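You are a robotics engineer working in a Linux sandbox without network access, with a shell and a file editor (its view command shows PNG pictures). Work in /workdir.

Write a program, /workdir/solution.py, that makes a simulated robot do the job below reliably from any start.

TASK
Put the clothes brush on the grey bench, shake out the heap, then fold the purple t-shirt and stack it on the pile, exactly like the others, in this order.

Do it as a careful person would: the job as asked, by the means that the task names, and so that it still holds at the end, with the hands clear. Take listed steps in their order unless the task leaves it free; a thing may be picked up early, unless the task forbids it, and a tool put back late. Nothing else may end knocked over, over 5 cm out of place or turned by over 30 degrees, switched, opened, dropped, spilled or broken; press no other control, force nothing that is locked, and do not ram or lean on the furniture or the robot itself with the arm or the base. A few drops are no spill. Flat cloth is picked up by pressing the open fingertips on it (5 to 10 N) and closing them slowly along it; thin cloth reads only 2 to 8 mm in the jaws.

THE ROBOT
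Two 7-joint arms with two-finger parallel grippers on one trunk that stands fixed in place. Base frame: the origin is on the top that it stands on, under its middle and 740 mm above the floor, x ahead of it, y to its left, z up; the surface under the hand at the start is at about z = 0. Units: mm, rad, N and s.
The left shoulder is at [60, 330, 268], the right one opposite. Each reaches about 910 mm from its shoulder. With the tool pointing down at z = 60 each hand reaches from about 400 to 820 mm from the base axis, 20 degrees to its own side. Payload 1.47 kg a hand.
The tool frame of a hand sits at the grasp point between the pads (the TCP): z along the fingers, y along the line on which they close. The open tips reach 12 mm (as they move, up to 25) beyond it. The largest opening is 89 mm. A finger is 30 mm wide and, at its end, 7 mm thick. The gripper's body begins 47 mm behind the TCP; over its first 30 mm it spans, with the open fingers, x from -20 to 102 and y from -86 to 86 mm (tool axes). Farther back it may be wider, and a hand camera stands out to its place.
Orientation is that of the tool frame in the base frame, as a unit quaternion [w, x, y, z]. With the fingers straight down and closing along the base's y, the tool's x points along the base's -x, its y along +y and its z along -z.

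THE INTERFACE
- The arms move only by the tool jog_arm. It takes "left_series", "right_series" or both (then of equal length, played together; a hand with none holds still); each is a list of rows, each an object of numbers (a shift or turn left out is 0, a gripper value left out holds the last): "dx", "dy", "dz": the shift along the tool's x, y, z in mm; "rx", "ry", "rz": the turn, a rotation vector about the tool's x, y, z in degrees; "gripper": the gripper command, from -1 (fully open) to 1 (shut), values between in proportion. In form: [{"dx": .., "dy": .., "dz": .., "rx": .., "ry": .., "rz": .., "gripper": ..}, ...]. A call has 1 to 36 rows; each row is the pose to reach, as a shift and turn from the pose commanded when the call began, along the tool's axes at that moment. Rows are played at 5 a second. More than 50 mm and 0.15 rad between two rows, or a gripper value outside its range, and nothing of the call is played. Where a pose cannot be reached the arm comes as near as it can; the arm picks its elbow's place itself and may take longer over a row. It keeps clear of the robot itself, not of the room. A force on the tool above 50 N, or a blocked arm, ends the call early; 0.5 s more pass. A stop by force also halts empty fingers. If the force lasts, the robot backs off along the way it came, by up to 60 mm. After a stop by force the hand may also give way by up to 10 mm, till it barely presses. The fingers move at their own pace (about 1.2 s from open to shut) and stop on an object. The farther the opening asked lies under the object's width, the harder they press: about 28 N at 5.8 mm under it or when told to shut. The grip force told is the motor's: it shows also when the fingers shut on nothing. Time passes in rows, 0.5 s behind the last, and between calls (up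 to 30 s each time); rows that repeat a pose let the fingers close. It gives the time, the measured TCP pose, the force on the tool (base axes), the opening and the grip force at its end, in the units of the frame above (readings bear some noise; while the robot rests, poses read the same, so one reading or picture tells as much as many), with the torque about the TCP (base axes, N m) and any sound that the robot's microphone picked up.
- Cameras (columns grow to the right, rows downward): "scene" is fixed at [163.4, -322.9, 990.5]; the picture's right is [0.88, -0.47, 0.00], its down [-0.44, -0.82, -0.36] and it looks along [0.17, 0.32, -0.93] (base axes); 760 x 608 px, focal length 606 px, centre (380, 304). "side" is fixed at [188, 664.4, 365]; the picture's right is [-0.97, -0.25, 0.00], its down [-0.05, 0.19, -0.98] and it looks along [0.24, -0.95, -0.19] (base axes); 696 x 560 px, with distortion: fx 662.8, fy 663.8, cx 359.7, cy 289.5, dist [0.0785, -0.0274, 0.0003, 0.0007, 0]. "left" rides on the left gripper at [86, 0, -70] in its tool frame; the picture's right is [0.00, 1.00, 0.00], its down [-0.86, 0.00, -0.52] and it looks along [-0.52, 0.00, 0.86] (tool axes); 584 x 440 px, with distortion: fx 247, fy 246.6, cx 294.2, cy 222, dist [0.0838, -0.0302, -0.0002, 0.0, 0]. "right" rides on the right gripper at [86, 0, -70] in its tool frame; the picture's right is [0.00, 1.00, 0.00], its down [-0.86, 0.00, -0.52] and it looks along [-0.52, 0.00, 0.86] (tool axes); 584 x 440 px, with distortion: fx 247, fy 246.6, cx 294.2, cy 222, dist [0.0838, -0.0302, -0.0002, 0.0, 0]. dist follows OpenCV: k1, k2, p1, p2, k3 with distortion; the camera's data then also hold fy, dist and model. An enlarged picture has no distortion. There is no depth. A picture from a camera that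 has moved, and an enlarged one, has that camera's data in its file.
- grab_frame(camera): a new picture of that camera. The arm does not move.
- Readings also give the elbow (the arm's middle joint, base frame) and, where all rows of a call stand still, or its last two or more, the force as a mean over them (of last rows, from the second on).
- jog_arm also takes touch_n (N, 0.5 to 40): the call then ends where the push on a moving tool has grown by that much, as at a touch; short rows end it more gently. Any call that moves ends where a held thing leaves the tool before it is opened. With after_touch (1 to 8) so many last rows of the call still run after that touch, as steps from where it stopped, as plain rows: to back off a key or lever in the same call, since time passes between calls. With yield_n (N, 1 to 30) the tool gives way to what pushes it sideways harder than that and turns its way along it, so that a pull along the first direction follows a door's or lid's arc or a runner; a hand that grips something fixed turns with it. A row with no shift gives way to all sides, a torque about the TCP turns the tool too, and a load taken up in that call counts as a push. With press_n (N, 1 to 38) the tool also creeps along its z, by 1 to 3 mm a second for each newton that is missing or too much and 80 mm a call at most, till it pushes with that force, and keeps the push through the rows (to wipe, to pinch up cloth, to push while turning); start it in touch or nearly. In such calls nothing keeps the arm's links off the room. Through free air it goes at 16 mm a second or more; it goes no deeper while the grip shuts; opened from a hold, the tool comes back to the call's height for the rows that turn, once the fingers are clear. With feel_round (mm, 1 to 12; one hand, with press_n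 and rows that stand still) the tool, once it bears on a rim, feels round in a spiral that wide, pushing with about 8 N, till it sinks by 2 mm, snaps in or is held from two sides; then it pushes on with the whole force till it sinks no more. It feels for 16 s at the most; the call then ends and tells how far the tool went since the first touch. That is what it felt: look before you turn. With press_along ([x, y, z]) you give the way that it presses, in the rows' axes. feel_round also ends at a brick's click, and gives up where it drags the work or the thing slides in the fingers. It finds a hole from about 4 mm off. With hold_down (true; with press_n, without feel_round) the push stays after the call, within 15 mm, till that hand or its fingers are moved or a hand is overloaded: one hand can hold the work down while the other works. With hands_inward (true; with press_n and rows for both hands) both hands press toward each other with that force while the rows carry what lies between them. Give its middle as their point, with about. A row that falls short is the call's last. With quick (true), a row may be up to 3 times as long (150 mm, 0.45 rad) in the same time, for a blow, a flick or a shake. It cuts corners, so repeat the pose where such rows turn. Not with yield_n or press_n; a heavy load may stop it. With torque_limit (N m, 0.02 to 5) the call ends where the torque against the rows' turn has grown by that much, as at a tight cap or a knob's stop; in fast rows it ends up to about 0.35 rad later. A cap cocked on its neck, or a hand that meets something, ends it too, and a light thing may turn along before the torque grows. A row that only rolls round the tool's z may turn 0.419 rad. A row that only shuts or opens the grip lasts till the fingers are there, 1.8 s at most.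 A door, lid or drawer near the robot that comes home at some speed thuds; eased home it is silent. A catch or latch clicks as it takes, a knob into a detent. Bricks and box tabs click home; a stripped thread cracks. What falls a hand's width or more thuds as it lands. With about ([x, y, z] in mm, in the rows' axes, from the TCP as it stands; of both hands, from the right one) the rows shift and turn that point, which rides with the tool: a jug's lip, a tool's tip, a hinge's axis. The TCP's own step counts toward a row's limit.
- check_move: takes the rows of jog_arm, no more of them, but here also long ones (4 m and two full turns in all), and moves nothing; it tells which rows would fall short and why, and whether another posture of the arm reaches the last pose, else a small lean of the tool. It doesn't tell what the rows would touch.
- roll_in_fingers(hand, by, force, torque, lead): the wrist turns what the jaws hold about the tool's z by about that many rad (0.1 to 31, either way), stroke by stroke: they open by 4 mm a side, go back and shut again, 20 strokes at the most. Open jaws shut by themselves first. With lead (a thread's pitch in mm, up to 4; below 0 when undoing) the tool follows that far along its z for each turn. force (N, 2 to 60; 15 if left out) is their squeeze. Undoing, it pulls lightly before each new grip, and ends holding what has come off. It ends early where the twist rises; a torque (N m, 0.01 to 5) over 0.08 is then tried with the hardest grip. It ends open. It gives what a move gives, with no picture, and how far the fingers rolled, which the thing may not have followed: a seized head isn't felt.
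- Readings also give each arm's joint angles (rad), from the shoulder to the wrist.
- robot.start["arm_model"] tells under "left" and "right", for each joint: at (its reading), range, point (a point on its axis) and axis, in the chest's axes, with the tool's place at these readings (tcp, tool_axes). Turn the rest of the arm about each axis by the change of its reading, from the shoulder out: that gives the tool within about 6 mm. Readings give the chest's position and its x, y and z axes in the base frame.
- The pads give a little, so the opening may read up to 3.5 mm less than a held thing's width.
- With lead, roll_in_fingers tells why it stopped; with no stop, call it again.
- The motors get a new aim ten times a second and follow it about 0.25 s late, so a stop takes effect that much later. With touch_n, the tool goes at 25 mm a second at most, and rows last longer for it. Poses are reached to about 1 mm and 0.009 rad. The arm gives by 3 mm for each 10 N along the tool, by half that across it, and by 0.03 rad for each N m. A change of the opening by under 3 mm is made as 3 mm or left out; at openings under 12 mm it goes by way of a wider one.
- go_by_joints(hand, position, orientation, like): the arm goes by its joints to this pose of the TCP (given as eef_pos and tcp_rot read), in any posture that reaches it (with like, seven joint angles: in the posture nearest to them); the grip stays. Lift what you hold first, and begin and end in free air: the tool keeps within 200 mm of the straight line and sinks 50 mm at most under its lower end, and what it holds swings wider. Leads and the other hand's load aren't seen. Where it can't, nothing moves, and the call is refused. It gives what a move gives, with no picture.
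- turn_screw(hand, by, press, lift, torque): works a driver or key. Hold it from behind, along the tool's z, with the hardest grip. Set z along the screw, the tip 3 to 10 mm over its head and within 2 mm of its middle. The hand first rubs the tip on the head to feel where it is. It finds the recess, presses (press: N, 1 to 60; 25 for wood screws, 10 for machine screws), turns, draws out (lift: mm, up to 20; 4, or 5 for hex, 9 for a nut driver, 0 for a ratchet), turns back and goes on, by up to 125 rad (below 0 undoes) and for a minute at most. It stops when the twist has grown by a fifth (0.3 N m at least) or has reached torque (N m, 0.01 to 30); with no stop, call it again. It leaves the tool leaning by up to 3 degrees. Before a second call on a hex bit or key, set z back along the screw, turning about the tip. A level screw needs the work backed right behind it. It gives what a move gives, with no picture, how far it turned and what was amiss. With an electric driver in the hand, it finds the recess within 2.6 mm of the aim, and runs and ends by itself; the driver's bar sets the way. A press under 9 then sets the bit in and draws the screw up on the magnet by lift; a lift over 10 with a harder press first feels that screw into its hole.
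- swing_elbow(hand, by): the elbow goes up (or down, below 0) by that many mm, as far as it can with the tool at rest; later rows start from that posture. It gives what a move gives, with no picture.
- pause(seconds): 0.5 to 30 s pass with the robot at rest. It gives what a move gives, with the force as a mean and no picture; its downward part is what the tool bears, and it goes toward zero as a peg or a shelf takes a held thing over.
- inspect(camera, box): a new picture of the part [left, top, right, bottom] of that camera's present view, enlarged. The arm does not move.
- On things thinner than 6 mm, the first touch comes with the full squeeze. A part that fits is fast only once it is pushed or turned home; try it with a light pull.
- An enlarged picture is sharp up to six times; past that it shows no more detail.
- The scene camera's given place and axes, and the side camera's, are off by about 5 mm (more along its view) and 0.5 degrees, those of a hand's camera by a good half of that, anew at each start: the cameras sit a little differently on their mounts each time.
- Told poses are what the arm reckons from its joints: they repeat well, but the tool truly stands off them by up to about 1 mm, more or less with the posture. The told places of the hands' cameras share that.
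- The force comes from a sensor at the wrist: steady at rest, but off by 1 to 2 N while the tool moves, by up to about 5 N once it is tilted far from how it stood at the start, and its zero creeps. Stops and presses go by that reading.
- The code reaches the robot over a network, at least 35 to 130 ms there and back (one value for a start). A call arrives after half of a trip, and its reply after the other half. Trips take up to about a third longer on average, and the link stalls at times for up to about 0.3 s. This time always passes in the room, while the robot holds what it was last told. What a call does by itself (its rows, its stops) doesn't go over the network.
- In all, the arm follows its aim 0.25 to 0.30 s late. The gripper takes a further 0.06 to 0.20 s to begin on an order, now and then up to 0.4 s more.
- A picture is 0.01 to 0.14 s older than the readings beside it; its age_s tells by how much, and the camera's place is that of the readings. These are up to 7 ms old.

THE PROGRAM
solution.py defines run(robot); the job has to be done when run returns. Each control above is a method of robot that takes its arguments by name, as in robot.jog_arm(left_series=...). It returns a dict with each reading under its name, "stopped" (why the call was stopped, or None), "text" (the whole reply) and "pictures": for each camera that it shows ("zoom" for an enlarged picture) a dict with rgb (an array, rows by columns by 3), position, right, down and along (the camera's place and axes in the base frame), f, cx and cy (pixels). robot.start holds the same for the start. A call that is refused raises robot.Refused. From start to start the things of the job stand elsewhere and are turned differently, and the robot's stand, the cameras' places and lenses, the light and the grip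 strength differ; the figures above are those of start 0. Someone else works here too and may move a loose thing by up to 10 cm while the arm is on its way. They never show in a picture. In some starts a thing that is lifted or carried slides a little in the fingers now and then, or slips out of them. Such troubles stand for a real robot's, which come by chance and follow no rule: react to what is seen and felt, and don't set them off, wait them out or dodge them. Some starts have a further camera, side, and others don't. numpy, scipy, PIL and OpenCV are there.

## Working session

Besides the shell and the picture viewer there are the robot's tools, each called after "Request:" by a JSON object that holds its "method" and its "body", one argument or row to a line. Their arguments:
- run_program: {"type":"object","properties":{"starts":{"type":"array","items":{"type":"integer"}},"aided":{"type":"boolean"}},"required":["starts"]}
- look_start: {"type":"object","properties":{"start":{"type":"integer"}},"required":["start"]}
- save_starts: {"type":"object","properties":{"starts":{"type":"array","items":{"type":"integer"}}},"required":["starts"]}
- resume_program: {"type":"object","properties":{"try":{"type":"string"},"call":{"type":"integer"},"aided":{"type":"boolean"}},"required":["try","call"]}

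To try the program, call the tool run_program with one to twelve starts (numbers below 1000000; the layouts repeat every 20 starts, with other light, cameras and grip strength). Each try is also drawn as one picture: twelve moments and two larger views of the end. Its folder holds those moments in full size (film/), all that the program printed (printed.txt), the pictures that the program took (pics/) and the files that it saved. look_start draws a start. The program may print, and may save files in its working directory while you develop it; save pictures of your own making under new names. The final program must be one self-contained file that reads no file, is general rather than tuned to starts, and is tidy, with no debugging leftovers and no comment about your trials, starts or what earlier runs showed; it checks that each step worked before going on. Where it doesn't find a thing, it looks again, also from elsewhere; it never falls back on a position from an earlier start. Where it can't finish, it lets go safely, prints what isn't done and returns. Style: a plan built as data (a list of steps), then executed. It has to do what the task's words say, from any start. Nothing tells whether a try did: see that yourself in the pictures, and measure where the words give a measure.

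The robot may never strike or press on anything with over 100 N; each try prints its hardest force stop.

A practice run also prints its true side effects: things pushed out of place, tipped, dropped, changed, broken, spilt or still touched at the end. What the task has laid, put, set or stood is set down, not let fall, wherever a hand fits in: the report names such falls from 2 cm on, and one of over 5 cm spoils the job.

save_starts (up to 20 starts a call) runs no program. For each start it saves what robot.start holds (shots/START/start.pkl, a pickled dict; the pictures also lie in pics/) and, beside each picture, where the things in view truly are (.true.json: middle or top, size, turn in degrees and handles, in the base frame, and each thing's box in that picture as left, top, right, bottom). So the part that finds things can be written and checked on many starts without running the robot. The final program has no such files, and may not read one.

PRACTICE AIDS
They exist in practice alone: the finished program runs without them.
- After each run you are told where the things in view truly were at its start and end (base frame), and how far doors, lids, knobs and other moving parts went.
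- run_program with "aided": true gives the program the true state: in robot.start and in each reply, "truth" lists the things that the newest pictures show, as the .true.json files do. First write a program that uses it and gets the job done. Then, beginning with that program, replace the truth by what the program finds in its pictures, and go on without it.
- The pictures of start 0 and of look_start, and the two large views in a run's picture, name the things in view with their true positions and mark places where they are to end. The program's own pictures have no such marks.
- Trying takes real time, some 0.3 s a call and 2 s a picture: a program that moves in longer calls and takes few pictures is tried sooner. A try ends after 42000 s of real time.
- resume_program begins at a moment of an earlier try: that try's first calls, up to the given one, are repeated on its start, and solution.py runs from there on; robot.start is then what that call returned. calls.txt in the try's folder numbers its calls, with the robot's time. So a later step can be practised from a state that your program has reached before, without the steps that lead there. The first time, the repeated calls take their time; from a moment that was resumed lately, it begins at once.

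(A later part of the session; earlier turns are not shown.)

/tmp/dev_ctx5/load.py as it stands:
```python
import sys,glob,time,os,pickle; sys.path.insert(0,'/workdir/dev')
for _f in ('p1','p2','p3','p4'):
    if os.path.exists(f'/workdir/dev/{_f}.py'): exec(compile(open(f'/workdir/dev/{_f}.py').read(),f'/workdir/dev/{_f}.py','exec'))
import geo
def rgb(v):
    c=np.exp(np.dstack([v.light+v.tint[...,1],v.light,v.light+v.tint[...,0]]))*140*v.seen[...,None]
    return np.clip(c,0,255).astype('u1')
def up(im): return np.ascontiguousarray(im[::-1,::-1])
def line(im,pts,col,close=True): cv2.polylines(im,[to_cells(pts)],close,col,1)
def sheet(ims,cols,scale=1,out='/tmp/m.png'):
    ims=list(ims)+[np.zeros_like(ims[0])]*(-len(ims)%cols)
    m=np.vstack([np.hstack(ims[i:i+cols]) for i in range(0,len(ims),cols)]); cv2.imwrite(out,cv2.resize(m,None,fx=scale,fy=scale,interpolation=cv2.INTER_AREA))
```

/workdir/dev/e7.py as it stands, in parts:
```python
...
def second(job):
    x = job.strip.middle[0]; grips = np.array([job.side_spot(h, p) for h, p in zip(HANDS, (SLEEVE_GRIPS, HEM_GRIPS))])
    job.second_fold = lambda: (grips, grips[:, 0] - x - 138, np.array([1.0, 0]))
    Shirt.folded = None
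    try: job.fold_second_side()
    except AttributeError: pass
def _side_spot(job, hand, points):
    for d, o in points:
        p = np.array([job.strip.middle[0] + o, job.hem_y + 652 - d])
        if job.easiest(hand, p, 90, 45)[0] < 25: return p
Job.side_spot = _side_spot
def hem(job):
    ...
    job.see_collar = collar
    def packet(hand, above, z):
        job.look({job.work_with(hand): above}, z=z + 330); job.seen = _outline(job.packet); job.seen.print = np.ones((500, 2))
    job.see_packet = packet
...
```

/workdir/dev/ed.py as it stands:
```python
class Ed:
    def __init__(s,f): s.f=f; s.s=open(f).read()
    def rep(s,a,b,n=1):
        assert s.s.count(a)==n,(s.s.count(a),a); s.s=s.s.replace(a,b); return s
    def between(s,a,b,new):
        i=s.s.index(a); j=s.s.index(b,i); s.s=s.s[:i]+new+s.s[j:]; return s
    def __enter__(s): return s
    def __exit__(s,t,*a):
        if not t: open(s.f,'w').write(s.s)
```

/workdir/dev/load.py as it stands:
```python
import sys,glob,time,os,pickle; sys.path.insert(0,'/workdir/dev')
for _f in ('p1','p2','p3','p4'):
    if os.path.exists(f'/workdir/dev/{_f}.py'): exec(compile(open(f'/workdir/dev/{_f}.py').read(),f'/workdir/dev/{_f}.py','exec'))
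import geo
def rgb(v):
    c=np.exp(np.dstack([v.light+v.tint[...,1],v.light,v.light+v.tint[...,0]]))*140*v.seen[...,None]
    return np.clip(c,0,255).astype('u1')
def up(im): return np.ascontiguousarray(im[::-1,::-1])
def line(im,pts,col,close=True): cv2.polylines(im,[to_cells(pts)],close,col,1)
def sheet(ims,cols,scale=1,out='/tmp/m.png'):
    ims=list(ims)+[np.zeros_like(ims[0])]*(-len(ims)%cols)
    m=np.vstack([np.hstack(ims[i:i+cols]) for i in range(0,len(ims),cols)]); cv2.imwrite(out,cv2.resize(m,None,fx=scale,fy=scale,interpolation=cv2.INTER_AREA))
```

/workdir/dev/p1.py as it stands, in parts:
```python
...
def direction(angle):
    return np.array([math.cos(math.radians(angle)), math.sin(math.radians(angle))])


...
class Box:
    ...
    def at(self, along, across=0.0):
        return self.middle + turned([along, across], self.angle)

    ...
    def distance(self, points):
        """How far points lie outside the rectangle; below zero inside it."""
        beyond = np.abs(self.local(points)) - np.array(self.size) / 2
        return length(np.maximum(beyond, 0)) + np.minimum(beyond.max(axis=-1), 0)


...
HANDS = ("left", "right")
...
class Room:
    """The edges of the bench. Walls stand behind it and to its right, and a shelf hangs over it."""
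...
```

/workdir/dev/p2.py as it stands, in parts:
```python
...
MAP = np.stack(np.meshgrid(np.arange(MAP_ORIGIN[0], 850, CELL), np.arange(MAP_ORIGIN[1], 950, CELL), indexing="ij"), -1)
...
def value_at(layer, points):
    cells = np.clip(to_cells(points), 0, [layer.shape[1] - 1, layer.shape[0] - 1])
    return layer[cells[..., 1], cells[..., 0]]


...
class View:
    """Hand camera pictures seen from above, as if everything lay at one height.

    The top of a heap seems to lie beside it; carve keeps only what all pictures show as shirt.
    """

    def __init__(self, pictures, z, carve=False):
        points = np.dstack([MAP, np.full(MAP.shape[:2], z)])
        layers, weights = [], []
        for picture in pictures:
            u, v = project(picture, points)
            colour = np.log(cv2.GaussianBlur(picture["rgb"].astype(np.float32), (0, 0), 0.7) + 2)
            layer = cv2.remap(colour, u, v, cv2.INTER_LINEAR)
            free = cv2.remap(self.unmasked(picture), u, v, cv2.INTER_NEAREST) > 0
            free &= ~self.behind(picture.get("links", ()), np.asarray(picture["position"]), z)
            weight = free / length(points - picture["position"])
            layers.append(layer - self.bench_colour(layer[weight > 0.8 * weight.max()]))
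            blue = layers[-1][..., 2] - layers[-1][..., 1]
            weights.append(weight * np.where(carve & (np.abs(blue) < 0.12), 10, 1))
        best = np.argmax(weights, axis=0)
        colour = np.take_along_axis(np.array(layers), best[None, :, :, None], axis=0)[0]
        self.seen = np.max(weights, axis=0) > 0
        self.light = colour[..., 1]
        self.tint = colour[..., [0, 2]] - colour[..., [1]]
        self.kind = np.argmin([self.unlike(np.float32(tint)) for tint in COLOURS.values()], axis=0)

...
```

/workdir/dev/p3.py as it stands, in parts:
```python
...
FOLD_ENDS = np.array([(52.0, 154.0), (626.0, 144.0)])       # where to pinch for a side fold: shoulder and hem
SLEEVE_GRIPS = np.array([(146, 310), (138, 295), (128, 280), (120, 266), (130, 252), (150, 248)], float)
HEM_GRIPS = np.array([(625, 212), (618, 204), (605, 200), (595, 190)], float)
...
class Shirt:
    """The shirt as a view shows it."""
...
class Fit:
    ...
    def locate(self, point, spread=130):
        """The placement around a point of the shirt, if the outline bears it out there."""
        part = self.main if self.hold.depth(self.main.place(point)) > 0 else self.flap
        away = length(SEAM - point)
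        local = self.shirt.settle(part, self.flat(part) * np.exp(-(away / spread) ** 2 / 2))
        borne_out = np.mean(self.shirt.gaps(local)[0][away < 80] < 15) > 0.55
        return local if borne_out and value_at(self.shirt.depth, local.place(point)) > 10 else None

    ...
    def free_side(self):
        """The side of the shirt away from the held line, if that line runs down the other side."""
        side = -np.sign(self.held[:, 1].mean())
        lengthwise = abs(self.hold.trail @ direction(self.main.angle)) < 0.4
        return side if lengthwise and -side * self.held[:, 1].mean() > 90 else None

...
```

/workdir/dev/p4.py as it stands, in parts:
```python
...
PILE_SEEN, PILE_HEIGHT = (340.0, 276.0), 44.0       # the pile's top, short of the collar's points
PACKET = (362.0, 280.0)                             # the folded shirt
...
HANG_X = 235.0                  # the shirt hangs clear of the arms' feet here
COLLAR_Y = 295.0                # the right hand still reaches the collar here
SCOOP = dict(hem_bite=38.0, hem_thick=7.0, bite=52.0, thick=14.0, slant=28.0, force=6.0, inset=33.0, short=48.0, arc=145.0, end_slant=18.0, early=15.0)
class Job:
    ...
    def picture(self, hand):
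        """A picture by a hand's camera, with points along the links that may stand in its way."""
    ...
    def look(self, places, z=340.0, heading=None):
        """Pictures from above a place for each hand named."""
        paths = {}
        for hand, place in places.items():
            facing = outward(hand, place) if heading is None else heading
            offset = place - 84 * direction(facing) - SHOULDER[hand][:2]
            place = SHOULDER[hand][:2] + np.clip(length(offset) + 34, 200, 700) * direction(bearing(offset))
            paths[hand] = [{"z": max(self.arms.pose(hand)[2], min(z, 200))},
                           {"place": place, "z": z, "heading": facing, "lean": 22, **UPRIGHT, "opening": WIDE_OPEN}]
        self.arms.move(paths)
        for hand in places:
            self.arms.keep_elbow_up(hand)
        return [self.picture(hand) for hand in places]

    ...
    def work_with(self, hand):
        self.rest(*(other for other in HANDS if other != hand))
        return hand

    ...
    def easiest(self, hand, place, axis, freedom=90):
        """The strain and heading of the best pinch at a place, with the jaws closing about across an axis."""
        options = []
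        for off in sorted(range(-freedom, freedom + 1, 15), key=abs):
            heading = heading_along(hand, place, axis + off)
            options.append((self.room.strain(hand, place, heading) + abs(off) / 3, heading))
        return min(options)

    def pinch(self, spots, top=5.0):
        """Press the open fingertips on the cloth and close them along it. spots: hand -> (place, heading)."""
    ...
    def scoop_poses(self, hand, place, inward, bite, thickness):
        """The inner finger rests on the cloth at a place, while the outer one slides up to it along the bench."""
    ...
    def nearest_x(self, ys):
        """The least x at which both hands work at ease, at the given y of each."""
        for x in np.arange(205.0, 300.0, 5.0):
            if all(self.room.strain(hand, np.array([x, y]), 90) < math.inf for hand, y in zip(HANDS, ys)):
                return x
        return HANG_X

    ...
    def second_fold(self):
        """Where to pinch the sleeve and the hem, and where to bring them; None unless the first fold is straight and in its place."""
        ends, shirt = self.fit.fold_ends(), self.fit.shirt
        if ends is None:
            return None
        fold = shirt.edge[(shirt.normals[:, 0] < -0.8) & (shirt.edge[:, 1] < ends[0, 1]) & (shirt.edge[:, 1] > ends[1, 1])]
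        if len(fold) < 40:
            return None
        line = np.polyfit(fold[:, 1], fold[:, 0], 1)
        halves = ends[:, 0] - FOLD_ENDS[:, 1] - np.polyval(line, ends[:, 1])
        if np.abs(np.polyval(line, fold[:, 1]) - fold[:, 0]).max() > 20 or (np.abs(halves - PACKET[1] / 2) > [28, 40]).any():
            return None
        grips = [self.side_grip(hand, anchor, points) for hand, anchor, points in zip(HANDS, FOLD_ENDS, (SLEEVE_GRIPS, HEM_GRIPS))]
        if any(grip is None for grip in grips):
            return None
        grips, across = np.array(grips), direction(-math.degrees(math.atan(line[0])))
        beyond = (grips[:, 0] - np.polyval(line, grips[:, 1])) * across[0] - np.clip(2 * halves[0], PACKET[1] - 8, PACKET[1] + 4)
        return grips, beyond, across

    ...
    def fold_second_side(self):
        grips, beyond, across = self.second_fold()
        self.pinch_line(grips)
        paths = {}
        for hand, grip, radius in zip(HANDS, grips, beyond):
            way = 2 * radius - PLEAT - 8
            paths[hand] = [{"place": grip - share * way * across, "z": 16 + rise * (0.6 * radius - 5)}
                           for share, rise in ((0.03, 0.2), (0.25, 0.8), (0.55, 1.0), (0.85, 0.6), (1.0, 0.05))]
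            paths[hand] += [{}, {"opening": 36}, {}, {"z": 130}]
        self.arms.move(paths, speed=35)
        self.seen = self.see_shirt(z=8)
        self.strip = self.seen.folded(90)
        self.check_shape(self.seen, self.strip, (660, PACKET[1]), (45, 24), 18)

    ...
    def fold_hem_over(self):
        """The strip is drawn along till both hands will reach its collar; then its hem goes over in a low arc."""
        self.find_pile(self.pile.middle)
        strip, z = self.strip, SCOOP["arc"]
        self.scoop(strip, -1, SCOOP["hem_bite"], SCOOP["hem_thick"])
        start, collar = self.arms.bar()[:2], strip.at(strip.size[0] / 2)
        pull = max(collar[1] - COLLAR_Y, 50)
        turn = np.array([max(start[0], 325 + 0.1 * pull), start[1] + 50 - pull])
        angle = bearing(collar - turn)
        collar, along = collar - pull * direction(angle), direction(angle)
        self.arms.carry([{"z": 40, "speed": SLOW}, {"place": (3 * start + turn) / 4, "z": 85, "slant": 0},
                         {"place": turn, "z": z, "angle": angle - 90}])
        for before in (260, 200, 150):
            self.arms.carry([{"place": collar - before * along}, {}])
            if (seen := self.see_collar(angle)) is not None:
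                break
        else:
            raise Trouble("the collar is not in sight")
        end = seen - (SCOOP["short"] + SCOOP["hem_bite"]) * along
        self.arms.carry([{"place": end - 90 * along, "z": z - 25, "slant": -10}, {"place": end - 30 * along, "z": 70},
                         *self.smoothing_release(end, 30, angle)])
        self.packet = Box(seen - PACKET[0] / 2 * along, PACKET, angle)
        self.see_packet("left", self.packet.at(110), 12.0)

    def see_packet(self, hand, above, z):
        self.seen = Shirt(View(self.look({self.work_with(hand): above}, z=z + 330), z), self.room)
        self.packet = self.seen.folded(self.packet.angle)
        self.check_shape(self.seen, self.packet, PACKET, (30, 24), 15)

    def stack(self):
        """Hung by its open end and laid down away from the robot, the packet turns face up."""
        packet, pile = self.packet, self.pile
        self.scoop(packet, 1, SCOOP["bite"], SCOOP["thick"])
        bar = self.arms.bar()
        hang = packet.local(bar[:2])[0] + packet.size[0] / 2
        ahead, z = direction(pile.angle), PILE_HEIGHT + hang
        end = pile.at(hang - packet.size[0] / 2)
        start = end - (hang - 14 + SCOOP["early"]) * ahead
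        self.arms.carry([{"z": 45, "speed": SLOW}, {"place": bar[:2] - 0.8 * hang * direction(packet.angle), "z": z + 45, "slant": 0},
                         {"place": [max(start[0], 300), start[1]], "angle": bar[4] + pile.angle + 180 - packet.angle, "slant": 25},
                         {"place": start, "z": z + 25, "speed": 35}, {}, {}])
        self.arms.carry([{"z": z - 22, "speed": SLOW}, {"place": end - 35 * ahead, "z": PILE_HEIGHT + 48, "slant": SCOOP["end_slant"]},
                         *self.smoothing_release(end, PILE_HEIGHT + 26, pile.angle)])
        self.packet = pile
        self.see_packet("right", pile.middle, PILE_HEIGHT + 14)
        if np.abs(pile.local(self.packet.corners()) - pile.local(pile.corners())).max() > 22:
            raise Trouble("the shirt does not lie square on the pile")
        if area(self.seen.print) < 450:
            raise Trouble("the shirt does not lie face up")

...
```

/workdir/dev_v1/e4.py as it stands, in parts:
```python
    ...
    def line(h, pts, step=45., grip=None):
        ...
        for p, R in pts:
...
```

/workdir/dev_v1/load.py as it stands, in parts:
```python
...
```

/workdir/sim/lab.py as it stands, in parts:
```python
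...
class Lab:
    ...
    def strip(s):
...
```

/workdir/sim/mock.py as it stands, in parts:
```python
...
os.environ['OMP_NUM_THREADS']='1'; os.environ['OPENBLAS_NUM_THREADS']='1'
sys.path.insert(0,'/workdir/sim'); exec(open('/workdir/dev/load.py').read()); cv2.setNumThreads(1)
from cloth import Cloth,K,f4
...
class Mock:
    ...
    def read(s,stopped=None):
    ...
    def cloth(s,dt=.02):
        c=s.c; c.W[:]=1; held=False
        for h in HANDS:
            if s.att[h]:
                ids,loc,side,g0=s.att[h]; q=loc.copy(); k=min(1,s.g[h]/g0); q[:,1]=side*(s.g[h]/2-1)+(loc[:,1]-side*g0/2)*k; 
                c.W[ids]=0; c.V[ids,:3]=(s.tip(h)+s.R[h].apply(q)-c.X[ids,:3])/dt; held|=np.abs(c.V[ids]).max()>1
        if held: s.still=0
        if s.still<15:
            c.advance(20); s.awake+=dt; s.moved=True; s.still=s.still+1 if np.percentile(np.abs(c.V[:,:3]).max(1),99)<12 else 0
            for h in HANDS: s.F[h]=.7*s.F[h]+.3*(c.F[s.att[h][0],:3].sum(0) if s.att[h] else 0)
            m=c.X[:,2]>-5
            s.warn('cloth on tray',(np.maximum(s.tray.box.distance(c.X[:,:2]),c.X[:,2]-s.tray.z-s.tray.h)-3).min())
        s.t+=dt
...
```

```bash
cd /workdir && cat > /tmp/ed1.py <<'EOF'
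import sys; sys.path.insert(0,'/workdir/dev')
from ed import Ed
with Ed('/workdir/dev/p4.py') as e:
    e.between('''        grips = [self.side_grip(''','''        paths = {}
        for hand, grip, radius''','''        spots = {hand: self.side_grip(hand, anchor, points) for hand, anchor, points in zip(HANDS, FOLD_ENDS, (SLEEVE_GRIPS, HEM_GRIPS))}
        if not all(spots.values()):
            return None
        grips, across = np.array([place for place, _ in spots.values()]), direction(-math.degrees(math.atan(line[0])))
        beyond = (grips[:, 0] - np.polyval(line, grips[:, 1])) * across[0] - np.clip(2 * halves[0], PACKET[1] - 12, PACKET[1])
        return spots, beyond, across

    def side_grip(self, hand, anchor, points):
        """The place and heading of an early one of some points on the pattern's far side that lies well on the cloth."""
        side, options = [1, self.fit.free_side()], [(math.inf, 0, None)]
        for rank, place in enumerate(self.fit.locate(anchor * side, spread=170).place(points * side), 1):
            strain, heading = self.easiest(hand, place, 90)
            if value_at(self.fit.shirt.depth, place) > 18:
                options.append((strain + 10 * rank, rank, (place, heading)))
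        return min(options)[2]

    def fold_second_side(self):
        spots, beyond, across = self.second_fold()
        self.pinch(spots)
''')
    e.rep("for hand, grip, radius in zip(HANDS, grips, beyond):","for (hand, (grip, _)), radius in zip(spots.items(), beyond):")
    e.rep("for x in np.arange(205.0, 300.0, 5.0):","for x in np.arange(190.0, 300.0, 5.0):")
with Ed('/workdir/dev/e7.py') as e:
    e.between("    x = job.strip.middle[0]; grips","    Shirt.folded","""    x = job.strip.middle[0]; spots = {h: job.side_spot(h, p) for h, p in zip(HANDS, (SLEEVE_GRIPS, HEM_GRIPS))}
    job.second_fold = lambda: (spots, np.array([s[0][0] for s in spots.values()]) - x - 138, np.array([1.0, 0]))
""")
    e.between("    for d, o in points:","Job.side_spot","""    P = [np.array([job.strip.middle[0] + o, job.hem_y + 652 - d]) for d, o in points]
    return min((job.easiest(hand, p, 90)[0] + 10 * k, k, (p, job.easiest(hand, p, 90)[1])) for k, p in enumerate(P))[2]
""")
with Ed('/workdir/sim/mock.py') as e:
    e.rep("        if held: s.still=0\n","        if held: s.still=0\n        if c.X[:,2].max()<-100: s.still=99\n")
EOF
python3 /tmp/ed1.py; time EXTRA=/workdir/dev/e7.py sim/par.sh "lim=200" 4 7; grep '!!!' /tmp/mk/[47]/log.txt; grep -A3 "> pinch" /tmp/mk/7/log.txt | cut -c1-200
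```

```text
4 [] FAIL edges [-65, 1151, -192, 1134] neck [-17.0, 1231.0] z -697..-153 tray 4 awake 6s t 220 pics 25 12s {'pile left': (-2, 132, 'hem'), 'base left': (-13, 179, 'extra')}
7 [] FAIL edges [-425, 1270, -599, 1193] neck [-511.0, 1225.0] z -768..-125 tray 4 awake 6s t 213 pics 24 11s {'base right': (-3, 70, 'discard'), 'base left': (-13, 163, 'extra')}
/tmp/mk/7/log.txt: 156.1 !!!!! DRY stack Trouble('the place to scoop is out of reach')
  75.9 > pinch ({left: ([360.0, -149.7], -57.7)}) {top: 10.0}
  78.3   jog 9 {quick: True}  | l [360, -150, 14, -58, 0] gap 60.0 g0.0 F[0.0, 0.0, 0.0] q3 0.0
  82.1   jog 7 {press_n: 6}  | l [360, -150, 11, -58, 0] gap 6.2 g28.0 F[0.0, 0.2, 0.1] q3 0.0
  88.7   jog 29 {quick: True}  | l [60, 745, 700, 90, 38] gap 89.0 g0.0 F[0.0, 0.0, 0.0] q3 0.0
--
  92.8 > pinch ({left: ([493.0, 435.0], 90.0), right: ([493.0, -140.0], 90.0)}) 
  95.8   jog 9 {quick: True}  | l [493, 435, 9, 90, 0] gap 60.0 g0.0 F[0.0, 0.0, 0.0] q3 0.0 | r [493, -140, 9, 90, 0] gap 60.0 g0.0 F[0.0, 0.0, 0.0] q3 0.0
  99.5   jog 7 {press_n: 6}  | l [493, 435, 0, 90, 0] gap 3 g0.0 F[0.0, 0.0, 0.0] q3 0.0 | r [493, -140, 0, 90, 0] gap 3 g0.0 F[0.0, 0.0, 0.0] q3 0.0
 102.8   jog 13 {quick: True}  | l [275, 440, 580, 90, 30] gap 3 g0.0 F[0.0, 0.0, 0.0] q3 0.0 | r [275, -130, 580, 90, 38] gap 3 g0.0 F[0.0, 0.0, 0.0] q3 0.0
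--
 115.9 > pinch ({left: ([595.0, 357.0], 0.0), right: ([555.0, -138.0], 60.0)}) 
 118.7   jog 8 {quick: True}  | l [595, 357, 9, 0, 42] gap 60.0 g0.0 F[0.0, 0.0, 0.0] q3 0.0 | r [555, -138, 9, 60, 6] gap 60.0 g0.0 F[0.0, 0.0, 0.0] q3 0.0
 122.4   jog 7 {press_n: 6}  | l [595, 357, 0, 0, 42] gap 3 g0.0 F[0.0, 0.0, 0.0] q3 0.0 | r [555, -138, 0, 60, 6] gap 3 g0.0 F[0.0, 0.0, 0.0] q3 0.0
 127.9   jog 23 {}  | l [395, 357, 130, 0, 0] gap 36.0 g0.0 F[0.0, 0.0, 0.0] q3 0.0 | r [435, -138, 130, 60, 0] gap 36.0 g0.0 F[0.0, 0.0, 0.0] q3 0.0
real	0m12.860s
user	0m23.938s
sys	0m0.611s
```

```bash
cd /workdir && cat > /tmp/t.py <<'EOF'
exec(open('/workdir/dev/load.py').read())
j=Job.__new__(Job); j.room=Room(-95,695,-843,537)
for y in range(260,100,-20):
    row=[]
    for x in range(200,340,20):
        try:
            p=j.scoop_poses('right',np.array([x,y],float),270,52,14); row.append(f'{p[0,3]:4.0f}/{p[0,5]:2.0f}')
        except Trouble: row.append('   -   ')
    print(y,*row)
EOF
python3 /tmp/t.py; grep end_spots /tmp/mk/7/log.txt
```

```text
260    -       -       -       -       -       -      30/12
240    -       -       -       -      20/ 6   20/12   10/18
220  -30/ 0   10/ 0    -       0/12   10/ 6    0/18    0/18
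200    0/ 0    0/ 0    0/ 0    0/ 0    0/ 6    0/ 6    0/12
180    0/ 0    0/ 0    0/ 0    0/ 0    0/ 0    0/ 0    0/ 0
160    0/ 0    0/ 0    0/ 0    0/ 0    0/ 0    0/ 0    0/ 0
140    0/ 0    0/ 0    0/ 0    0/ 0    0/ 0    0/ 0    0/ 0
120    0/ 0    0/ 0    0/ 0    0/ 0    0/ 0    0/ 0    0/ 0
 134.0 > end_spots (Box([343.0, 168.0], (665, 275), 90.0), -1, 38.0) 
 134.0 < end_spots {left: [447.5, -126.5], right: [238.5, -126.5]}
 156.1 > end_spots (Box([344.2, 114.0], (362.0, 280.0), 90.2), 1, 52.0) 
 156.1 < end_spots {left: [450.9, 231.4], right: [236.9, 228.8]}
```

```bash
cd /workdir && cat > /tmp/ed1.py <<'EOF'
import sys; sys.path.insert(0,'/workdir/dev')
from ed import Ed
with Ed('/workdir/dev/p4.py') as e:
    e.rep("COLLAR_Y = 295.0","COLLAR_Y = 260.0")
    e.rep('''self.see_packet("left", self.packet.at(110), 12.0)''','''self.see_packet("left", self.packet.at(70))''')
    e.rep('''self.see_packet("right", pile.middle, PILE_HEIGHT + 14)''','''self.see_packet("right", pile.middle)''')
    e.rep('''    def see_packet(self, hand, above, z):
        self.seen = Shirt(View(self.look({self.work_with(hand): above}, z=z + 330), z), self.room)
''','''    def see_packet(self, hand, above):
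        heights = 12 + PILE_HEIGHT * np.clip(1.2 - self.pile.distance(MAP) / 80, 0, 1)
        self.seen = Shirt(View(self.look({self.work_with(hand): above}, z=370), heights), self.room)
''')
with Ed('/workdir/dev/p2.py') as e:
    e.rep('''as if everything lay at one height.''','''as if everything lay at one height, or at those of a map.''')
    e.rep('''np.asarray(picture["position"]), z)''','''np.asarray(picture["position"]), np.min(z))''')
with Ed('/workdir/dev/e7.py') as e:
    e.rep("def packet(hand, above, z):","def packet(hand, above):").rep("z=z + 330","z=370")
EOF
python3 /tmp/ed1.py; time EXTRA=/workdir/dev/e7.py sim/par.sh "lim=200" 7 12 19 16; grep '!!!' /tmp/mk/{7,12,19,16}/log.txt;  bash dev/mk.sh p1.py p2.py p3.py p4.py dbg.py e7.py
```

```text
7 [] FAIL edges [-425, 1270, -599, 1193] neck [-511.0, 1225.0] z -768..-125 tray 4 awake 6s t 238 pics 25 11s {'base right': (-3, 70, 'discard'), 'base left': (-13, 189, 'extra')}
12 [] FAIL edges [-123, 1339, -279, 1275] neck [-189.0, 1242.0] z -749..-125 tray 6 awake 6s t 238 pics 23 11s {'hands': (-52, 142, 'hem'), 'base left': (-13, 188, 'extra')}
19 [] FAIL edges [-555, 1189, -660, 1167] neck [-557.0, 1161.0] z -802..-129 tray 4 awake 6s t 235 pics 23 11s {'hands': (-52, 141, 'hem'), 'reach left': (-30, 174, 'stack'), 'base left': (-13, 185, 'extra')}
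16 [] FAIL edges [-448, 1053, -587, 1076] neck [-509.0, 1001.0] z -609..-166 tray 4 awake 6s t 219 pics 23 12s {'shelf left': (-10, 76, 'discard'), 'pile right': (-2, 131, 'hem'), 'base left': (-13, 178, 'extra')}
real	0m23.995s
user	0m45.943s
sys	0m1.159s
```

Request:
{"method": "run_program", "body": {
  "starts": [0,2,3,4,7,8,12,15,16,19]
}}

```text
start 0: the program crashed; ended at 210 s after 83 calls; force stops 1, the hardest at 67 N; side effects: tee on the floor; picture: runs/011_start0/film.png
truly, at the start (base frame, mm): clothes brush middle [345.0, -422.0, 59.0], turned -9.0 degrees; grey bench top [345.0, -253.0, 0.0], turned -90.0 degrees; purple t-shirt middle [337.0, -20.0, 44.0], its own corners (two of the hem, then the upper outer ends) [[243.0, -28.0, 3.0], [347.0, -2.0, 2.0], [256.0, -145.0, 12.0], [268.0, 39.0, 1.0]], the middle of its top edge [446.0, -52.0, 4.0], 12% lying open; laundry tray middle [478.0, 282.0, 25.0], turned -161.0 degrees; folded pink t-shirt middle [363.0, -523.0, 34.0], turned -92.0 degrees; folded grey t-shirt middle [379.0, -522.0, 14.0], turned -95.0 degrees; shirt board middle [369.0, -519.0, 3.0], turned -93.0 degrees
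truly, at the end (base frame, mm): clothes brush middle [568.0, -759.0, 15.0], turned 0.0 degrees; grey bench top [345.0, -253.0, 0.0], turned -90.0 degrees; purple t-shirt middle [29.0, 857.0, -718.0], its own corners (two of the hem, then the upper outer ends) [[-48.0, 890.0, -738.0], [99.0, 830.0, -738.0], [65.0, 680.0, -725.0], [46.0, 1010.0, -739.0]], the middle of its top edge [155.0, 786.0, -739.0], 23% lying open; folded pink t-shirt middle [363.0, -523.0, 34.0], turned -92.0 degrees; folded grey t-shirt middle [379.0, -522.0, 14.0], turned -95.0 degrees; shirt board middle [369.0, -519.0, 3.0], turned -93.0 degrees; orange cloth middle [357.0, -827.0, 20.0], its own corners [[300.0, -777.0, 1.0], [266.0, -842.0, 8.0], [453.0, -858.0, 1.0], [405.0, -735.0, 1.0]], 23% lying open; laundry tray middle [23.0, -593.0, 25.0], turned 90.0 degrees
done: look over the bench
done: put the brush on the bench
could not make room: what was held slipped out of the fingers
done: make room
done: discard
done: first
done: second
done: hem
Traceback (most recent call last):
  File "solution.py", line 1480, in run
    try: _run(robot)
         ~~~~^^^^^^^
  File "solution.py", line 1360, in run
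    step.action(job)
    ~~~~~~~~~~~^^^^^
  File "solution.py", line 1445, in new
    try: return old(job)
                ~~~^^^^^
  File "solution.py", line 1535, in g
    try: f(job)
         ~^^^^^
  File "solution.py", line 1522, in stack
    job.stack()
    ~~~~~~~~~^^
  File "solution.py", line 1293, in stack
    self.scoop(packet, 1, SCOOP["bite"], SCOOP["thick"])
    ~~~~~~~~~~^^^^^^^^^^^^^^^^^^^^^^^^^^^^^^^^^^^^^^^^^^
  File "solution.py", line 1392, in new
    r = old(self, *a, **k)
  File "solution.py", line 1433, in new
    r = old(self, *a, **k)
  File "solution.py", line 998, in scoop
    spots, inward = self.end_spots(box, end, bite), box.angle + 90 + 90 * end
                    ~~~~~~~~~~~~~~^^^^^^^^^^^^^^^^
  File "solution.py", line 1433, in new
    r = old(self, *a, **k)
  File "solution.py", line 1240, in end_spots
    edge = box.local(self.seen.edge) * [end, 1]
           ^^^^^^^^^
AttributeError: 'NoneType' object has no attribute 'local'

start 2: the program ran to its end; ended at 180 s after 89 calls; force stops 1, the hardest at 50 N; side effects: tee on the floor; picture: runs/011_start2/film.png
truly, at the start (base frame, mm): clothes brush middle [362.0, -379.0, 59.0], turned 10.0 degrees; grey bench top [345.0, -203.0, 0.0], turned -90.0 degrees; purple t-shirt middle [353.0, -15.0, 44.0], its own corners (two of the hem, then the upper outer ends) [[447.0, -8.0, 3.0], [343.0, -34.0, 2.0], [434.0, 109.0, 12.0], [422.0, -75.0, 1.0]], the middle of its top edge [244.0, 16.0, 4.0], 12% lying open; laundry tray middle [402.0, 306.0, 25.0], turned -153.0 degrees; folded pink t-shirt middle [412.0, -468.0, 34.0], turned -73.0 degrees; folded grey t-shirt middle [423.0, -459.0, 14.0], turned -76.0 degrees; shirt board middle [417.0, -462.0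, 3.0], turned -74.0 degrees
truly, at the end (base frame, mm): clothes brush middle [582.0, -675.0, 15.0], turned 0.0 degrees; grey bench top [345.0, -203.0, 0.0], turned -90.0 degrees; purple t-shirt middle [-30.0, 797.0, -709.0], its own corners (two of the hem, then the upper outer ends) [[100.0, 882.0, -739.0], [-46.0, 817.0, -738.0], [9.0, 775.0, -640.0], [-131.0, 731.0, -729.0]], the middle of its top edge [-142.0, 890.0, -717.0], 16% lying open; folded grey t-shirt middle [423.0, -459.0, 14.0], turned -76.0 degrees; shirt board middle [417.0, -462.0, 3.0], turned -74.0 degrees; folded pink t-shirt middle [412.0, -468.0, 34.0], turned -73.0 degrees
done: look over the bench
done: put the brush on the bench
done: make room
done: discard
done: first
done: second
could not hem: a hand does not get to its place
could not hem: a hand does not get to its place
could not hem: a hand does not get to its place
not done: hem, stack, extra, put the tray back, clear the hands

start 3: the program crashed; ended at 193 s after 83 calls; force stops 1, the hardest at 55 N; side effects: tee on the floor; picture: runs/011_start3/film.png
truly, at the start (base frame, mm): clothes brush middle [324.0, -326.0, 59.0], turned -2.0 degrees; grey bench top [295.0, -153.0, 0.0], turned -90.0 degrees; purple t-shirt middle [302.0, 59.0, 54.0], its own corners (two of the hem, then the upper outer ends) [[384.0, 20.0, 2.0], [360.0, 38.0, 2.0], [390.0, 107.0, 26.0], [379.0, 100.0, 1.0]], the middle of its top edge [273.0, 68.0, 87.0], 10% lying open; laundry tray middle [343.0, 330.0, 25.0], turned 168.0 degrees; folded pink t-shirt middle [354.0, -423.0, 34.0], turned -85.0 degrees; folded grey t-shirt middle [369.0, -413.0, 14.0], turned -88.0 degrees; shirt board middle [360.0, -419.0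, 3.0], turned -86.0 degrees
truly, at the end (base frame, mm): clothes brush middle [499.0, -656.0, 15.0], turned 0.0 degrees; grey bench top [295.0, -153.0, 0.0], turned -90.0 degrees; purple t-shirt middle [53.0, 873.0, -709.0], its own corners (two of the hem, then the upper outer ends) [[25.0, 829.0, -703.0], [102.0, 869.0, -712.0], [16.0, 995.0, -739.0], [81.0, 991.0, -716.0]], the middle of its top edge [-94.0, 849.0, -734.0], 14% lying open; folded pink t-shirt middle [354.0, -423.0, 34.0], turned -85.0 degrees; folded grey t-shirt middle [369.0, -413.0, 14.0], turned -88.0 degrees; orange cloth middle [307.0, -727.0, 20.0], its own corners [[250.0, -677.0, 1.0], [216.0, -742.0, 8.0], [403.0, -758.0, 1.0], [355.0, -635.0, 1.0]], 23% lying open; shirt board middle [360.0, -419.0, 3.0], turned -86.0 degrees; laundry tray middle [18.0, -590.0, 25.0], turned 90.0 degrees
done: look over the bench
could not put the brush on the bench: the fingers did not close on the thing
done: put the brush on the bench
done: make room
done: discard
done: first
done: second
done: hem
Traceback (most recent call last):
  File "solution.py", line 1480, in run
    try: _run(robot)
         ~~~~^^^^^^^
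  File "solution.py", line 1360, in run
    step.action(job)
    ~~~~~~~~~~~^^^^^
  File "solution.py", line 1445, in new
    try: return old(job)
                ~~~^^^^^
  File "solution.py", line 1535, in g
    try: f(job)
         ~^^^^^
  File "solution.py", line 1522, in stack
    job.stack()
    ~~~~~~~~~^^
  File "solution.py", line 1293, in stack
    self.scoop(packet, 1, SCOOP["bite"], SCOOP["thick"])
    ~~~~~~~~~~^^^^^^^^^^^^^^^^^^^^^^^^^^^^^^^^^^^^^^^^^^
  File "solution.py", line 1392, in new
    r = old(self, *a, **k)
  File "solution.py", line 1433, in new
    r = old(self, *a, **k)
  File "solution.py", line 998, in scoop
    spots, inward = self.end_spots(box, end, bite), box.angle + 90 + 90 * end
                    ~~~~~~~~~~~~~~^^^^^^^^^^^^^^^^
  File "solution.py", line 1433, in new
    r = old(self, *a, **k)
  File "solution.py", line 1240, in end_spots
    edge = box.local(self.seen.edge) * [end, 1]
           ^^^^^^^^^
AttributeError: 'NoneType' object has no attribute 'local'

start 4: the program ran to its end; ended at 95 s after 50 calls; force stops 0; side effects: pressed on wallx- with the arm or base; picture: runs/011_start4/film.png
truly, at the start (base frame, mm): clothes brush middle [336.0, 6.0, 59.0], turned 4.0 degrees; grey bench top [295.0, 147.0, 0.0], turned -90.0 degrees; purple t-shirt middle [287.0, 356.0, 54.0], its own corners (two of the hem, then the upper outer ends) [[205.0, 394.0, 2.0], [230.0, 377.0, 2.0], [199.0, 307.0, 26.0], [211.0, 314.0, 1.0]], the middle of its top edge [317.0, 346.0, 87.0], 10% lying open; folded pink t-shirt middle [376.0, -88.0, 34.0], turned -79.0 degrees; laundry tray middle [181.0, 650.0, 25.0], turned -156.0 degrees; folded grey t-shirt middle [389.0, -74.0, 14.0], turned -81.0 degrees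; shirt board middle [382.0, -83.0, 3.0], turned -80.0 degrees
truly, at the end (base frame, mm): clothes brush middle [490.0, -308.0, 15.0], turned 0.0 degrees; grey bench top [295.0, 147.0, 0.0], turned -90.0 degrees; purple t-shirt middle [287.0, 356.0, 54.0], its own corners (two of the hem, then the upper outer ends) [[205.0, 394.0, 2.0], [230.0, 377.0, 2.0], [199.0, 307.0, 26.0], [211.0, 314.0, 1.0]], the middle of its top edge [317.0, 346.0, 87.0], 10% lying open; folded pink t-shirt middle [376.0, -88.0, 34.0], turned -79.0 degrees; folded grey t-shirt middle [389.0, -74.0, 14.0], turned -81.0 degrees; orange cloth middle [307.0, -427.0, 20.0], its own corners [[250.0, -377.0, 1.0], [216.0, -442.0, 8.0], [403.0, -458.0, 1.0], [355.0, -335.0, 1.0]], 23% lying open; shirt board middle [382.0, -83.0, 3.0], turned -80.0 degrees
done: look over the bench
done: put the brush on the bench
done: make room
could not discard: the arm was stopped: stopped in row 4 (right hand): the arm was blocked (forearm on something outside); the commanded pose is now the measured one
could not discard: the arm was stopped: stopped in row 4 (right hand): the arm was blocked (forearm on something outside); the commanded pose is now the measured one
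could not discard: the arm was stopped: stopped in row 4 (right hand): the arm was blocked (forearm on something outside); the commanded pose is now the measured one
not done: discard, first, second, hem, stack, extra, put the tray back, clear the hands

start 7: the program crashed; ended at 173 s after 74 calls; force stops 1, the hardest at 56 N; side effects: tee on the floor; picture: runs/011_start7/film.png
truly, at the start (base frame, mm): clothes brush middle [337.0, -364.0, 59.0], turned -15.0 degrees; grey bench top [245.0, -203.0, 0.0], turned -90.0 degrees; purple t-shirt middle [252.0, 9.0, 54.0], its own corners (two of the hem, then the upper outer ends) [[335.0, -30.0, 2.0], [310.0, -12.0, 2.0], [340.0, 57.0, 26.0], [329.0, 50.0, 1.0]], the middle of its top edge [223.0, 18.0, 87.0], 10% lying open; laundry tray middle [372.0, 302.0, 25.0], turned 164.0 degrees; folded pink t-shirt middle [345.0, -465.0, 34.0], turned -98.0 degrees; folded grey t-shirt middle [361.0, -466.0, 14.0], turned -100.0 degrees
truly, at the end (base frame, mm): clothes brush middle [506.0, -733.0, 15.0], turned 0.0 degrees; grey bench top [245.0, -203.0, 0.0], turned -90.0 degrees; purple t-shirt middle [-21.0, 832.0, -711.0], its own corners (two of the hem, then the upper outer ends) [[61.0, 979.0, -737.0], [123.0, 876.0, -739.0], [-44.0, 840.0, -739.0], [-107.0, 880.0, -682.0]], the middle of its top edge [-139.0, 897.0, -738.0], 16% lying open; folded pink t-shirt middle [345.0, -465.0, 34.0], turned -98.0 degrees; folded grey t-shirt middle [361.0, -466.0, 14.0], turned -100.0 degrees; shirt board middle [352.0, -462.0, 3.0], turned -99.0 degrees; orange cloth middle [257.0, -777.0, 20.0], its own corners [[200.0, -727.0, 1.0], [166.0, -792.0, 8.0], [353.0, -808.0, 1.0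], [305.0, -685.0, 1.0]], 23% lying open; laundry tray middle [-8.0, -593.0, 25.0], turned 90.0 degrees
done: look over the bench
done: put the brush on the bench
done: make room
done: discard
done: first
done: second
done: hem
Traceback (most recent call last):
  File "solution.py", line 1480, in run
    try: _run(robot)
         ~~~~^^^^^^^
  File "solution.py", line 1360, in run
    step.action(job)
    ~~~~~~~~~~~^^^^^
  File "solution.py", line 1445, in new
    try: return old(job)
                ~~~^^^^^
  File "solution.py", line 1535, in g
    try: f(job)
         ~^^^^^
  File "solution.py", line 1522, in stack
    job.stack()
    ~~~~~~~~~^^
  File "solution.py", line 1293, in stack
    self.scoop(packet, 1, SCOOP["bite"], SCOOP["thick"])
    ~~~~~~~~~~^^^^^^^^^^^^^^^^^^^^^^^^^^^^^^^^^^^^^^^^^^
  File "solution.py", line 1392, in new
    r = old(self, *a, **k)
  File "solution.py", line 1433, in new
    r = old(self, *a, **k)
  File "solution.py", line 998, in scoop
    spots, inward = self.end_spots(box, end, bite), box.angle + 90 + 90 * end
                    ~~~~~~~~~~~~~~^^^^^^^^^^^^^^^^
  File "solution.py", line 1433, in new
    r = old(self, *a, **k)
  File "solution.py", line 1240, in end_spots
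    edge = box.local(self.seen.edge) * [end, 1]
           ^^^^^^^^^
AttributeError: 'NoneType' object has no attribute 'local'

start 8: the program ran to its end; ended at 203 s after 93 calls; force stops 0; side effects: tee on the floor; picture: runs/011_start8/film.png
truly, at the start (base frame, mm): clothes brush middle [381.0, -162.0, 59.0], turned 3.0 degrees; grey bench top [345.0, -3.0, 0.0], turned -90.0 degrees; purple t-shirt middle [336.0, 230.0, 44.0], its own corners (two of the hem, then the upper outer ends) [[243.0, 222.0, 3.0], [347.0, 248.0, 2.0], [256.0, 105.0, 12.0], [268.0, 289.0, 1.0]], the middle of its top edge [446.0, 198.0, 4.0], 12% lying open; folded pink t-shirt middle [420.0, -256.0, 34.0], turned -80.0 degrees; folded grey t-shirt middle [433.0, -241.0, 14.0], turned -83.0 degrees; shirt board middle [426.0, -251.0, 3.0], turned -81.0 degrees; laundry tray middle [259.0, 565.0, 25.0], turned 176.0 degrees
truly, at the end (base frame, mm): clothes brush middle [551.0, -479.0, 15.0], turned 0.0 degrees; grey bench top [345.0, -3.0, 0.0], turned -90.0 degrees; purple t-shirt middle [-55.0, 1129.0, -709.0], its own corners (two of the hem, then the upper outer ends) [[-168.0, 1052.0, -738.0], [35.0, 1138.0, -738.0], [69.0, 1272.0, -731.0], [-182.0, 1160.0, -732.0]], the middle of its top edge [-36.0, 1140.0, -683.0], 17% lying open; orange cloth middle [357.0, -577.0, 20.0], its own corners [[300.0, -527.0, 1.0], [266.0, -592.0, 8.0], [453.0, -608.0, 1.0], [405.0, -485.0, 1.0]], 23% lying open; laundry tray middle [267.0, 565.0, 25.0], turned 175.0 degrees; folded pink t-shirt middle [420.0, -256.0, 34.0], turned -80.0 degrees; folded grey t-shirt middle [433.0, -241.0, 14.0], turned -83.0 degrees
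done: look over the bench
done: put the brush on the bench
done: make room
done: discard
done: first
done: second
done: hem
done: stack
done: extra
done: put the tray back
done: clear the hands

start 12: the program ran to its end; ended at 95 s after 49 calls; force stops 0; side effects: none; picture: runs/011_start12/film.png
truly, at the start (base frame, mm): clothes brush middle [302.0, -481.0, 59.0], turned -1.0 degrees; grey bench top [295.0, -303.0, 0.0], turned -90.0 degrees; purple t-shirt middle [287.0, -70.0, 44.0], its own corners (two of the hem, then the upper outer ends) [[193.0, -78.0, 3.0], [297.0, -52.0, 2.0], [206.0, -195.0, 12.0], [218.0, -11.0, 1.0]], the middle of its top edge [396.0, -102.0, 4.0], 12% lying open; folded pink t-shirt middle [335.0, -578.0, 34.0], turned -84.0 degrees; laundry tray middle [325.0, 215.0, 25.0], turned 166.0 degrees; folded grey t-shirt middle [349.0, -566.0, 14.0], turned -86.0 degrees; shirt board middle [341.0, -573.0, 3.0], turned -85.0 degrees
truly, at the end (base frame, mm): clothes brush middle [506.0, -804.0, 15.0], turned 0.0 degrees; grey bench top [295.0, -303.0, 0.0], turned -90.0 degrees; purple t-shirt middle [287.0, -70.0, 44.0], its own corners (two of the hem, then the upper outer ends) [[193.0, -78.0, 3.0], [297.0, -52.0, 2.0], [206.0, -195.0, 12.0], [218.0, -11.0, 1.0]], the middle of its top edge [396.0, -102.0, 4.0], 12% lying open; folded pink t-shirt middle [335.0, -578.0, 34.0], turned -84.0 degrees; folded grey t-shirt middle [349.0, -566.0, 14.0], turned -86.0 degrees; shirt board middle [341.0, -573.0, 3.0], turned -85.0 degrees; laundry tray middle [-6.0, -593.0, 25.0], turned 90.0 degrees; orange cloth middle [307.0, -877.0, 20.0], its own corners [[250.0, -827.0, 1.0], [216.0, -892.0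, 8.0], [403.0, -908.0, 1.0], [355.0, -785.0, 1.0]], 23% lying open
truly, parts that move: door lever turns from 0 (shut) to 40 (open) degrees: -0 at the start, -0 to -0 on the way, -0 at the end
done: look over the bench
done: put the brush on the bench
done: make room
could not discard: a hand does not get to its place
could not discard: a hand does not get to its place
could not discard: a hand does not get to its place
not done: discard, first, second, hem, stack, extra, put the tray back, clear the hands

start 15: the program crashed; ended at 184 s after 82 calls; force stops 1, the hardest at 58 N; side effects: tee on the floor; picture: runs/011_start15/film.png
truly, at the start (base frame, mm): clothes brush middle [309.0, -259.0, 59.0], turned 1.0 degrees; grey bench top [295.0, -103.0, 0.0], turned -90.0 degrees; purple t-shirt middle [303.0, 84.0, 44.0], its own corners (two of the hem, then the upper outer ends) [[397.0, 92.0, 3.0], [293.0, 66.0, 2.0], [384.0, 209.0, 12.0], [372.0, 25.0, 1.0]], the middle of its top edge [194.0, 116.0, 4.0], 12% lying open; folded pink t-shirt middle [345.0, -354.0, 34.0], turned -81.0 degrees; folded grey t-shirt middle [359.0, -339.0, 14.0], turned -84.0 degrees; shirt board middle [351.0, -349.0, 3.0], turned -83.0 degrees; laundry tray middle [418.0, 451.0, 25.0], turned -168.0 degrees
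truly, at the end (base frame, mm): clothes brush middle [534.0, -570.0, 15.0], turned 0.0 degrees; grey bench top [295.0, -103.0, 0.0], turned -90.0 degrees; purple t-shirt middle [-10.0, 997.0, -721.0], its own corners (two of the hem, then the upper outer ends) [[-199.0, 962.0, -738.0], [-71.0, 958.0, -739.0], [91.0, 862.0, -731.0], [-6.0, 1138.0, -731.0]], the middle of its top edge [170.0, 941.0, -737.0], 24% lying open; orange cloth middle [307.0, -677.0, 20.0], its own corners [[250.0, -627.0, 1.0], [216.0, -692.0, 8.0], [403.0, -708.0, 1.0], [355.0, -585.0, 1.0]], 23% lying open; folded pink t-shirt middle [345.0, -354.0, 34.0], turned -81.0 degrees; folded grey t-shirt middle [359.0, -339.0, 14.0], turned -84.0 degrees; shirt board middle [351.0, -349.0, 3.0], turned -83.0 degrees; laundry tray middle [13.0, -589.0, 25.0], turned 90.0 degrees
done: look over the bench
done: put the brush on the bench
done: make room
done: discard
done: first
done: second
done: hem
Traceback (most recent call last):
  File "solution.py", line 1480, in run
    try: _run(robot)
         ~~~~^^^^^^^
  File "solution.py", line 1360, in run
    step.action(job)
    ~~~~~~~~~~~^^^^^
  File "solution.py", line 1445, in new
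    try: return old(job)
                ~~~^^^^^
  File "solution.py", line 1535, in g
    try: f(job)
         ~^^^^^
  File "solution.py", line 1522, in stack
    job.stack()
    ~~~~~~~~~^^
  File "solution.py", line 1293, in stack
    self.scoop(packet, 1, SCOOP["bite"], SCOOP["thick"])
    ~~~~~~~~~~^^^^^^^^^^^^^^^^^^^^^^^^^^^^^^^^^^^^^^^^^^
  File "solution.py", line 1392, in new
    r = old(self, *a, **k)
  File "solution.py", line 1433, in new
    r = old(self, *a, **k)
  File "solution.py", line 998, in scoop
    spots, inward = self.end_spots(box, end, bite), box.angle + 90 + 90 * end
                    ~~~~~~~~~~~~~~^^^^^^^^^^^^^^^^
  File "solution.py", line 1433, in new
    r = old(self, *a, **k)
  File "solution.py", line 1240, in end_spots
    edge = box.local(self.seen.edge) * [end, 1]
           ^^^^^^^^^
AttributeError: 'NoneType' object has no attribute 'local'

start 16: the program crashed; ended at 113 s after 56 calls; force stops 1, the hardest at 65 N; side effects: none; picture: runs/011_start16/film.png
truly, at the start (base frame, mm): clothes brush middle [319.0, 25.0, 59.0], turned -18.0 degrees; grey bench top [295.0, 147.0, 0.0], turned -90.0 degrees; purple t-shirt middle [288.0, 356.0, 54.0], its own corners (two of the hem, then the upper outer ends) [[205.0, 394.0, 2.0], [230.0, 376.0, 2.0], [200.0, 307.0, 26.0], [211.0, 314.0, 1.0]], the middle of its top edge [317.0, 346.0, 87.0], 10% lying open; folded pink t-shirt middle [321.0, -76.0, 34.0], turned -101.0 degrees; folded grey t-shirt middle [337.0, -74.0, 14.0], turned -103.0 degrees; shirt board middle [328.0, -74.0, 3.0], turned -102.0 degrees
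truly, at the end (base frame, mm): clothes brush middle [504.0, -342.0, 15.0], turned 0.0 degrees; grey bench top [295.0, 147.0, 0.0], turned -90.0 degrees; purple t-shirt middle [289.0, 356.0, 52.0], its own corners (two of the hem, then the upper outer ends) [[205.0, 394.0, 2.0], [230.0, 376.0, 2.0], [200.0, 307.0, 26.0], [210.0, 314.0, 1.0]], the middle of its top edge [322.0, 344.0, 85.0], 11% lying open
done: look over the bench
done: put the brush on the bench
done: make room
done: discard
Traceback (most recent call last):
  File "solution.py", line 1480, in run
    try: _run(robot)
         ~~~~^^^^^^^
  File "solution.py", line 1360, in run
    step.action(job)
    ~~~~~~~~~~~^^^^^
  File "solution.py", line 1445, in new
    try: return old(job)
                ~~~^^^^^
  File "solution.py", line 1535, in g
    try: f(job)
         ~^^^^^
  File "solution.py", line 1498, in first
    job.see_shirt(); x = job.strip.middle[0] + 150
                         ^^^^^^^^^^^^^^^^
AttributeError: 'NoneType' object has no attribute 'middle'

start 19: the program crashed; ended at 201 s after 88 calls; force stops 3, the hardest at 65 N; side effects: tee on the floor; picture: runs/011_start19/film.png
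truly, at the start (base frame, mm): clothes brush middle [350.0, -455.0, 59.0], turned -19.0 degrees; grey bench top [345.0, -303.0, 0.0], turned -90.0 degrees; purple t-shirt middle [338.0, -94.0, 54.0], its own corners (two of the hem, then the upper outer ends) [[256.0, -56.0, 2.0], [280.0, -73.0, 2.0], [250.0, -143.0, 26.0], [261.0, -136.0, 1.0]], the middle of its top edge [367.0, -104.0, 87.0], 10% lying open; folded pink t-shirt middle [351.0, -557.0, 34.0], turned -102.0 degrees; folded grey t-shirt middle [366.0, -553.0, 14.0], turned -105.0 degrees; shirt board middle [358.0, -554.0, 3.0], turned -103.0 degrees; laundry tray middle [423.0, 168.0, 25.0], turned -171.0 degrees
truly, at the end (base frame, mm): clothes brush middle [564.0, -806.0, 15.0], turned 45.0 degrees; grey bench top [345.0, -303.0, 0.0], turned -90.0 degrees; purple t-shirt middle [-17.0, 729.0, -715.0], its own corners (two of the hem, then the upper outer ends) [[175.0, 692.0, -738.0], [6.0, 749.0, -738.0], [-116.0, 711.0, -739.0], [133.0, 823.0, -721.0]], the middle of its top edge [-104.0, 778.0, -706.0], 18% lying open; folded pink t-shirt middle [351.0, -557.0, 34.0], turned -102.0 degrees; folded grey t-shirt middle [366.0, -553.0, 14.0], turned -105.0 degrees; shirt board middle [358.0, -554.0, 3.0], turned -103.0 degrees; laundry tray middle [-8.0, -589.0, 25.0], turned 90.0 degrees; orange cloth middle [357.0, -877.0, 20.0], its own corners [[300.0, -827.0, 1.0], [266.0, -892.0, 8.0], [453.0, -908.0, 1.0], [405.0, -785.0, 1.0]], 23% lying open
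done: look over the bench
done: put the brush on the bench
done: make room
done: discard
done: first
done: second
could not hem: the arm was stopped: stopped in row 1 (left hand): the arm was blocked (arm near the other arm); the commanded pose is now the measured one
done: hem
Traceback (most recent call last):
  File "solution.py", line 1480, in run
    try: _run(robot)
         ~~~~^^^^^^^
  File "solution.py", line 1360, in run
    step.action(job)
    ~~~~~~~~~~~^^^^^
  File "solution.py", line 1445, in new
    try: return old(job)
                ~~~^^^^^
  File "solution.py", line 1535, in g
    try: f(job)
         ~^^^^^
  File "solution.py", line 1522, in stack
    job.stack()
    ~~~~~~~~~^^
  File "solution.py", line 1293, in stack
    self.scoop(packet, 1, SCOOP["bite"], SCOOP["thick"])
    ~~~~~~~~~~^^^^^^^^^^^^^^^^^^^^^^^^^^^^^^^^^^^^^^^^^^
  File "solution.py", line 1392, in new
    r = old(self, *a, **k)
  File "solution.py", line 1433, in new
    r = old(self, *a, **k)
  File "solution.py", line 998, in scoop
    spots, inward = self.end_spots(box, end, bite), box.angle + 90 + 90 * end
                    ~~~~~~~~~~~~~~^^^^^^^^^^^^^^^^
  File "solution.py", line 1433, in new
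    r = old(self, *a, **k)
  File "solution.py", line 1240, in end_spots
    edge = box.local(self.seen.edge) * [end, 1]
           ^^^^^^^^^
AttributeError: 'NoneType' object has no attribute 'local'
```

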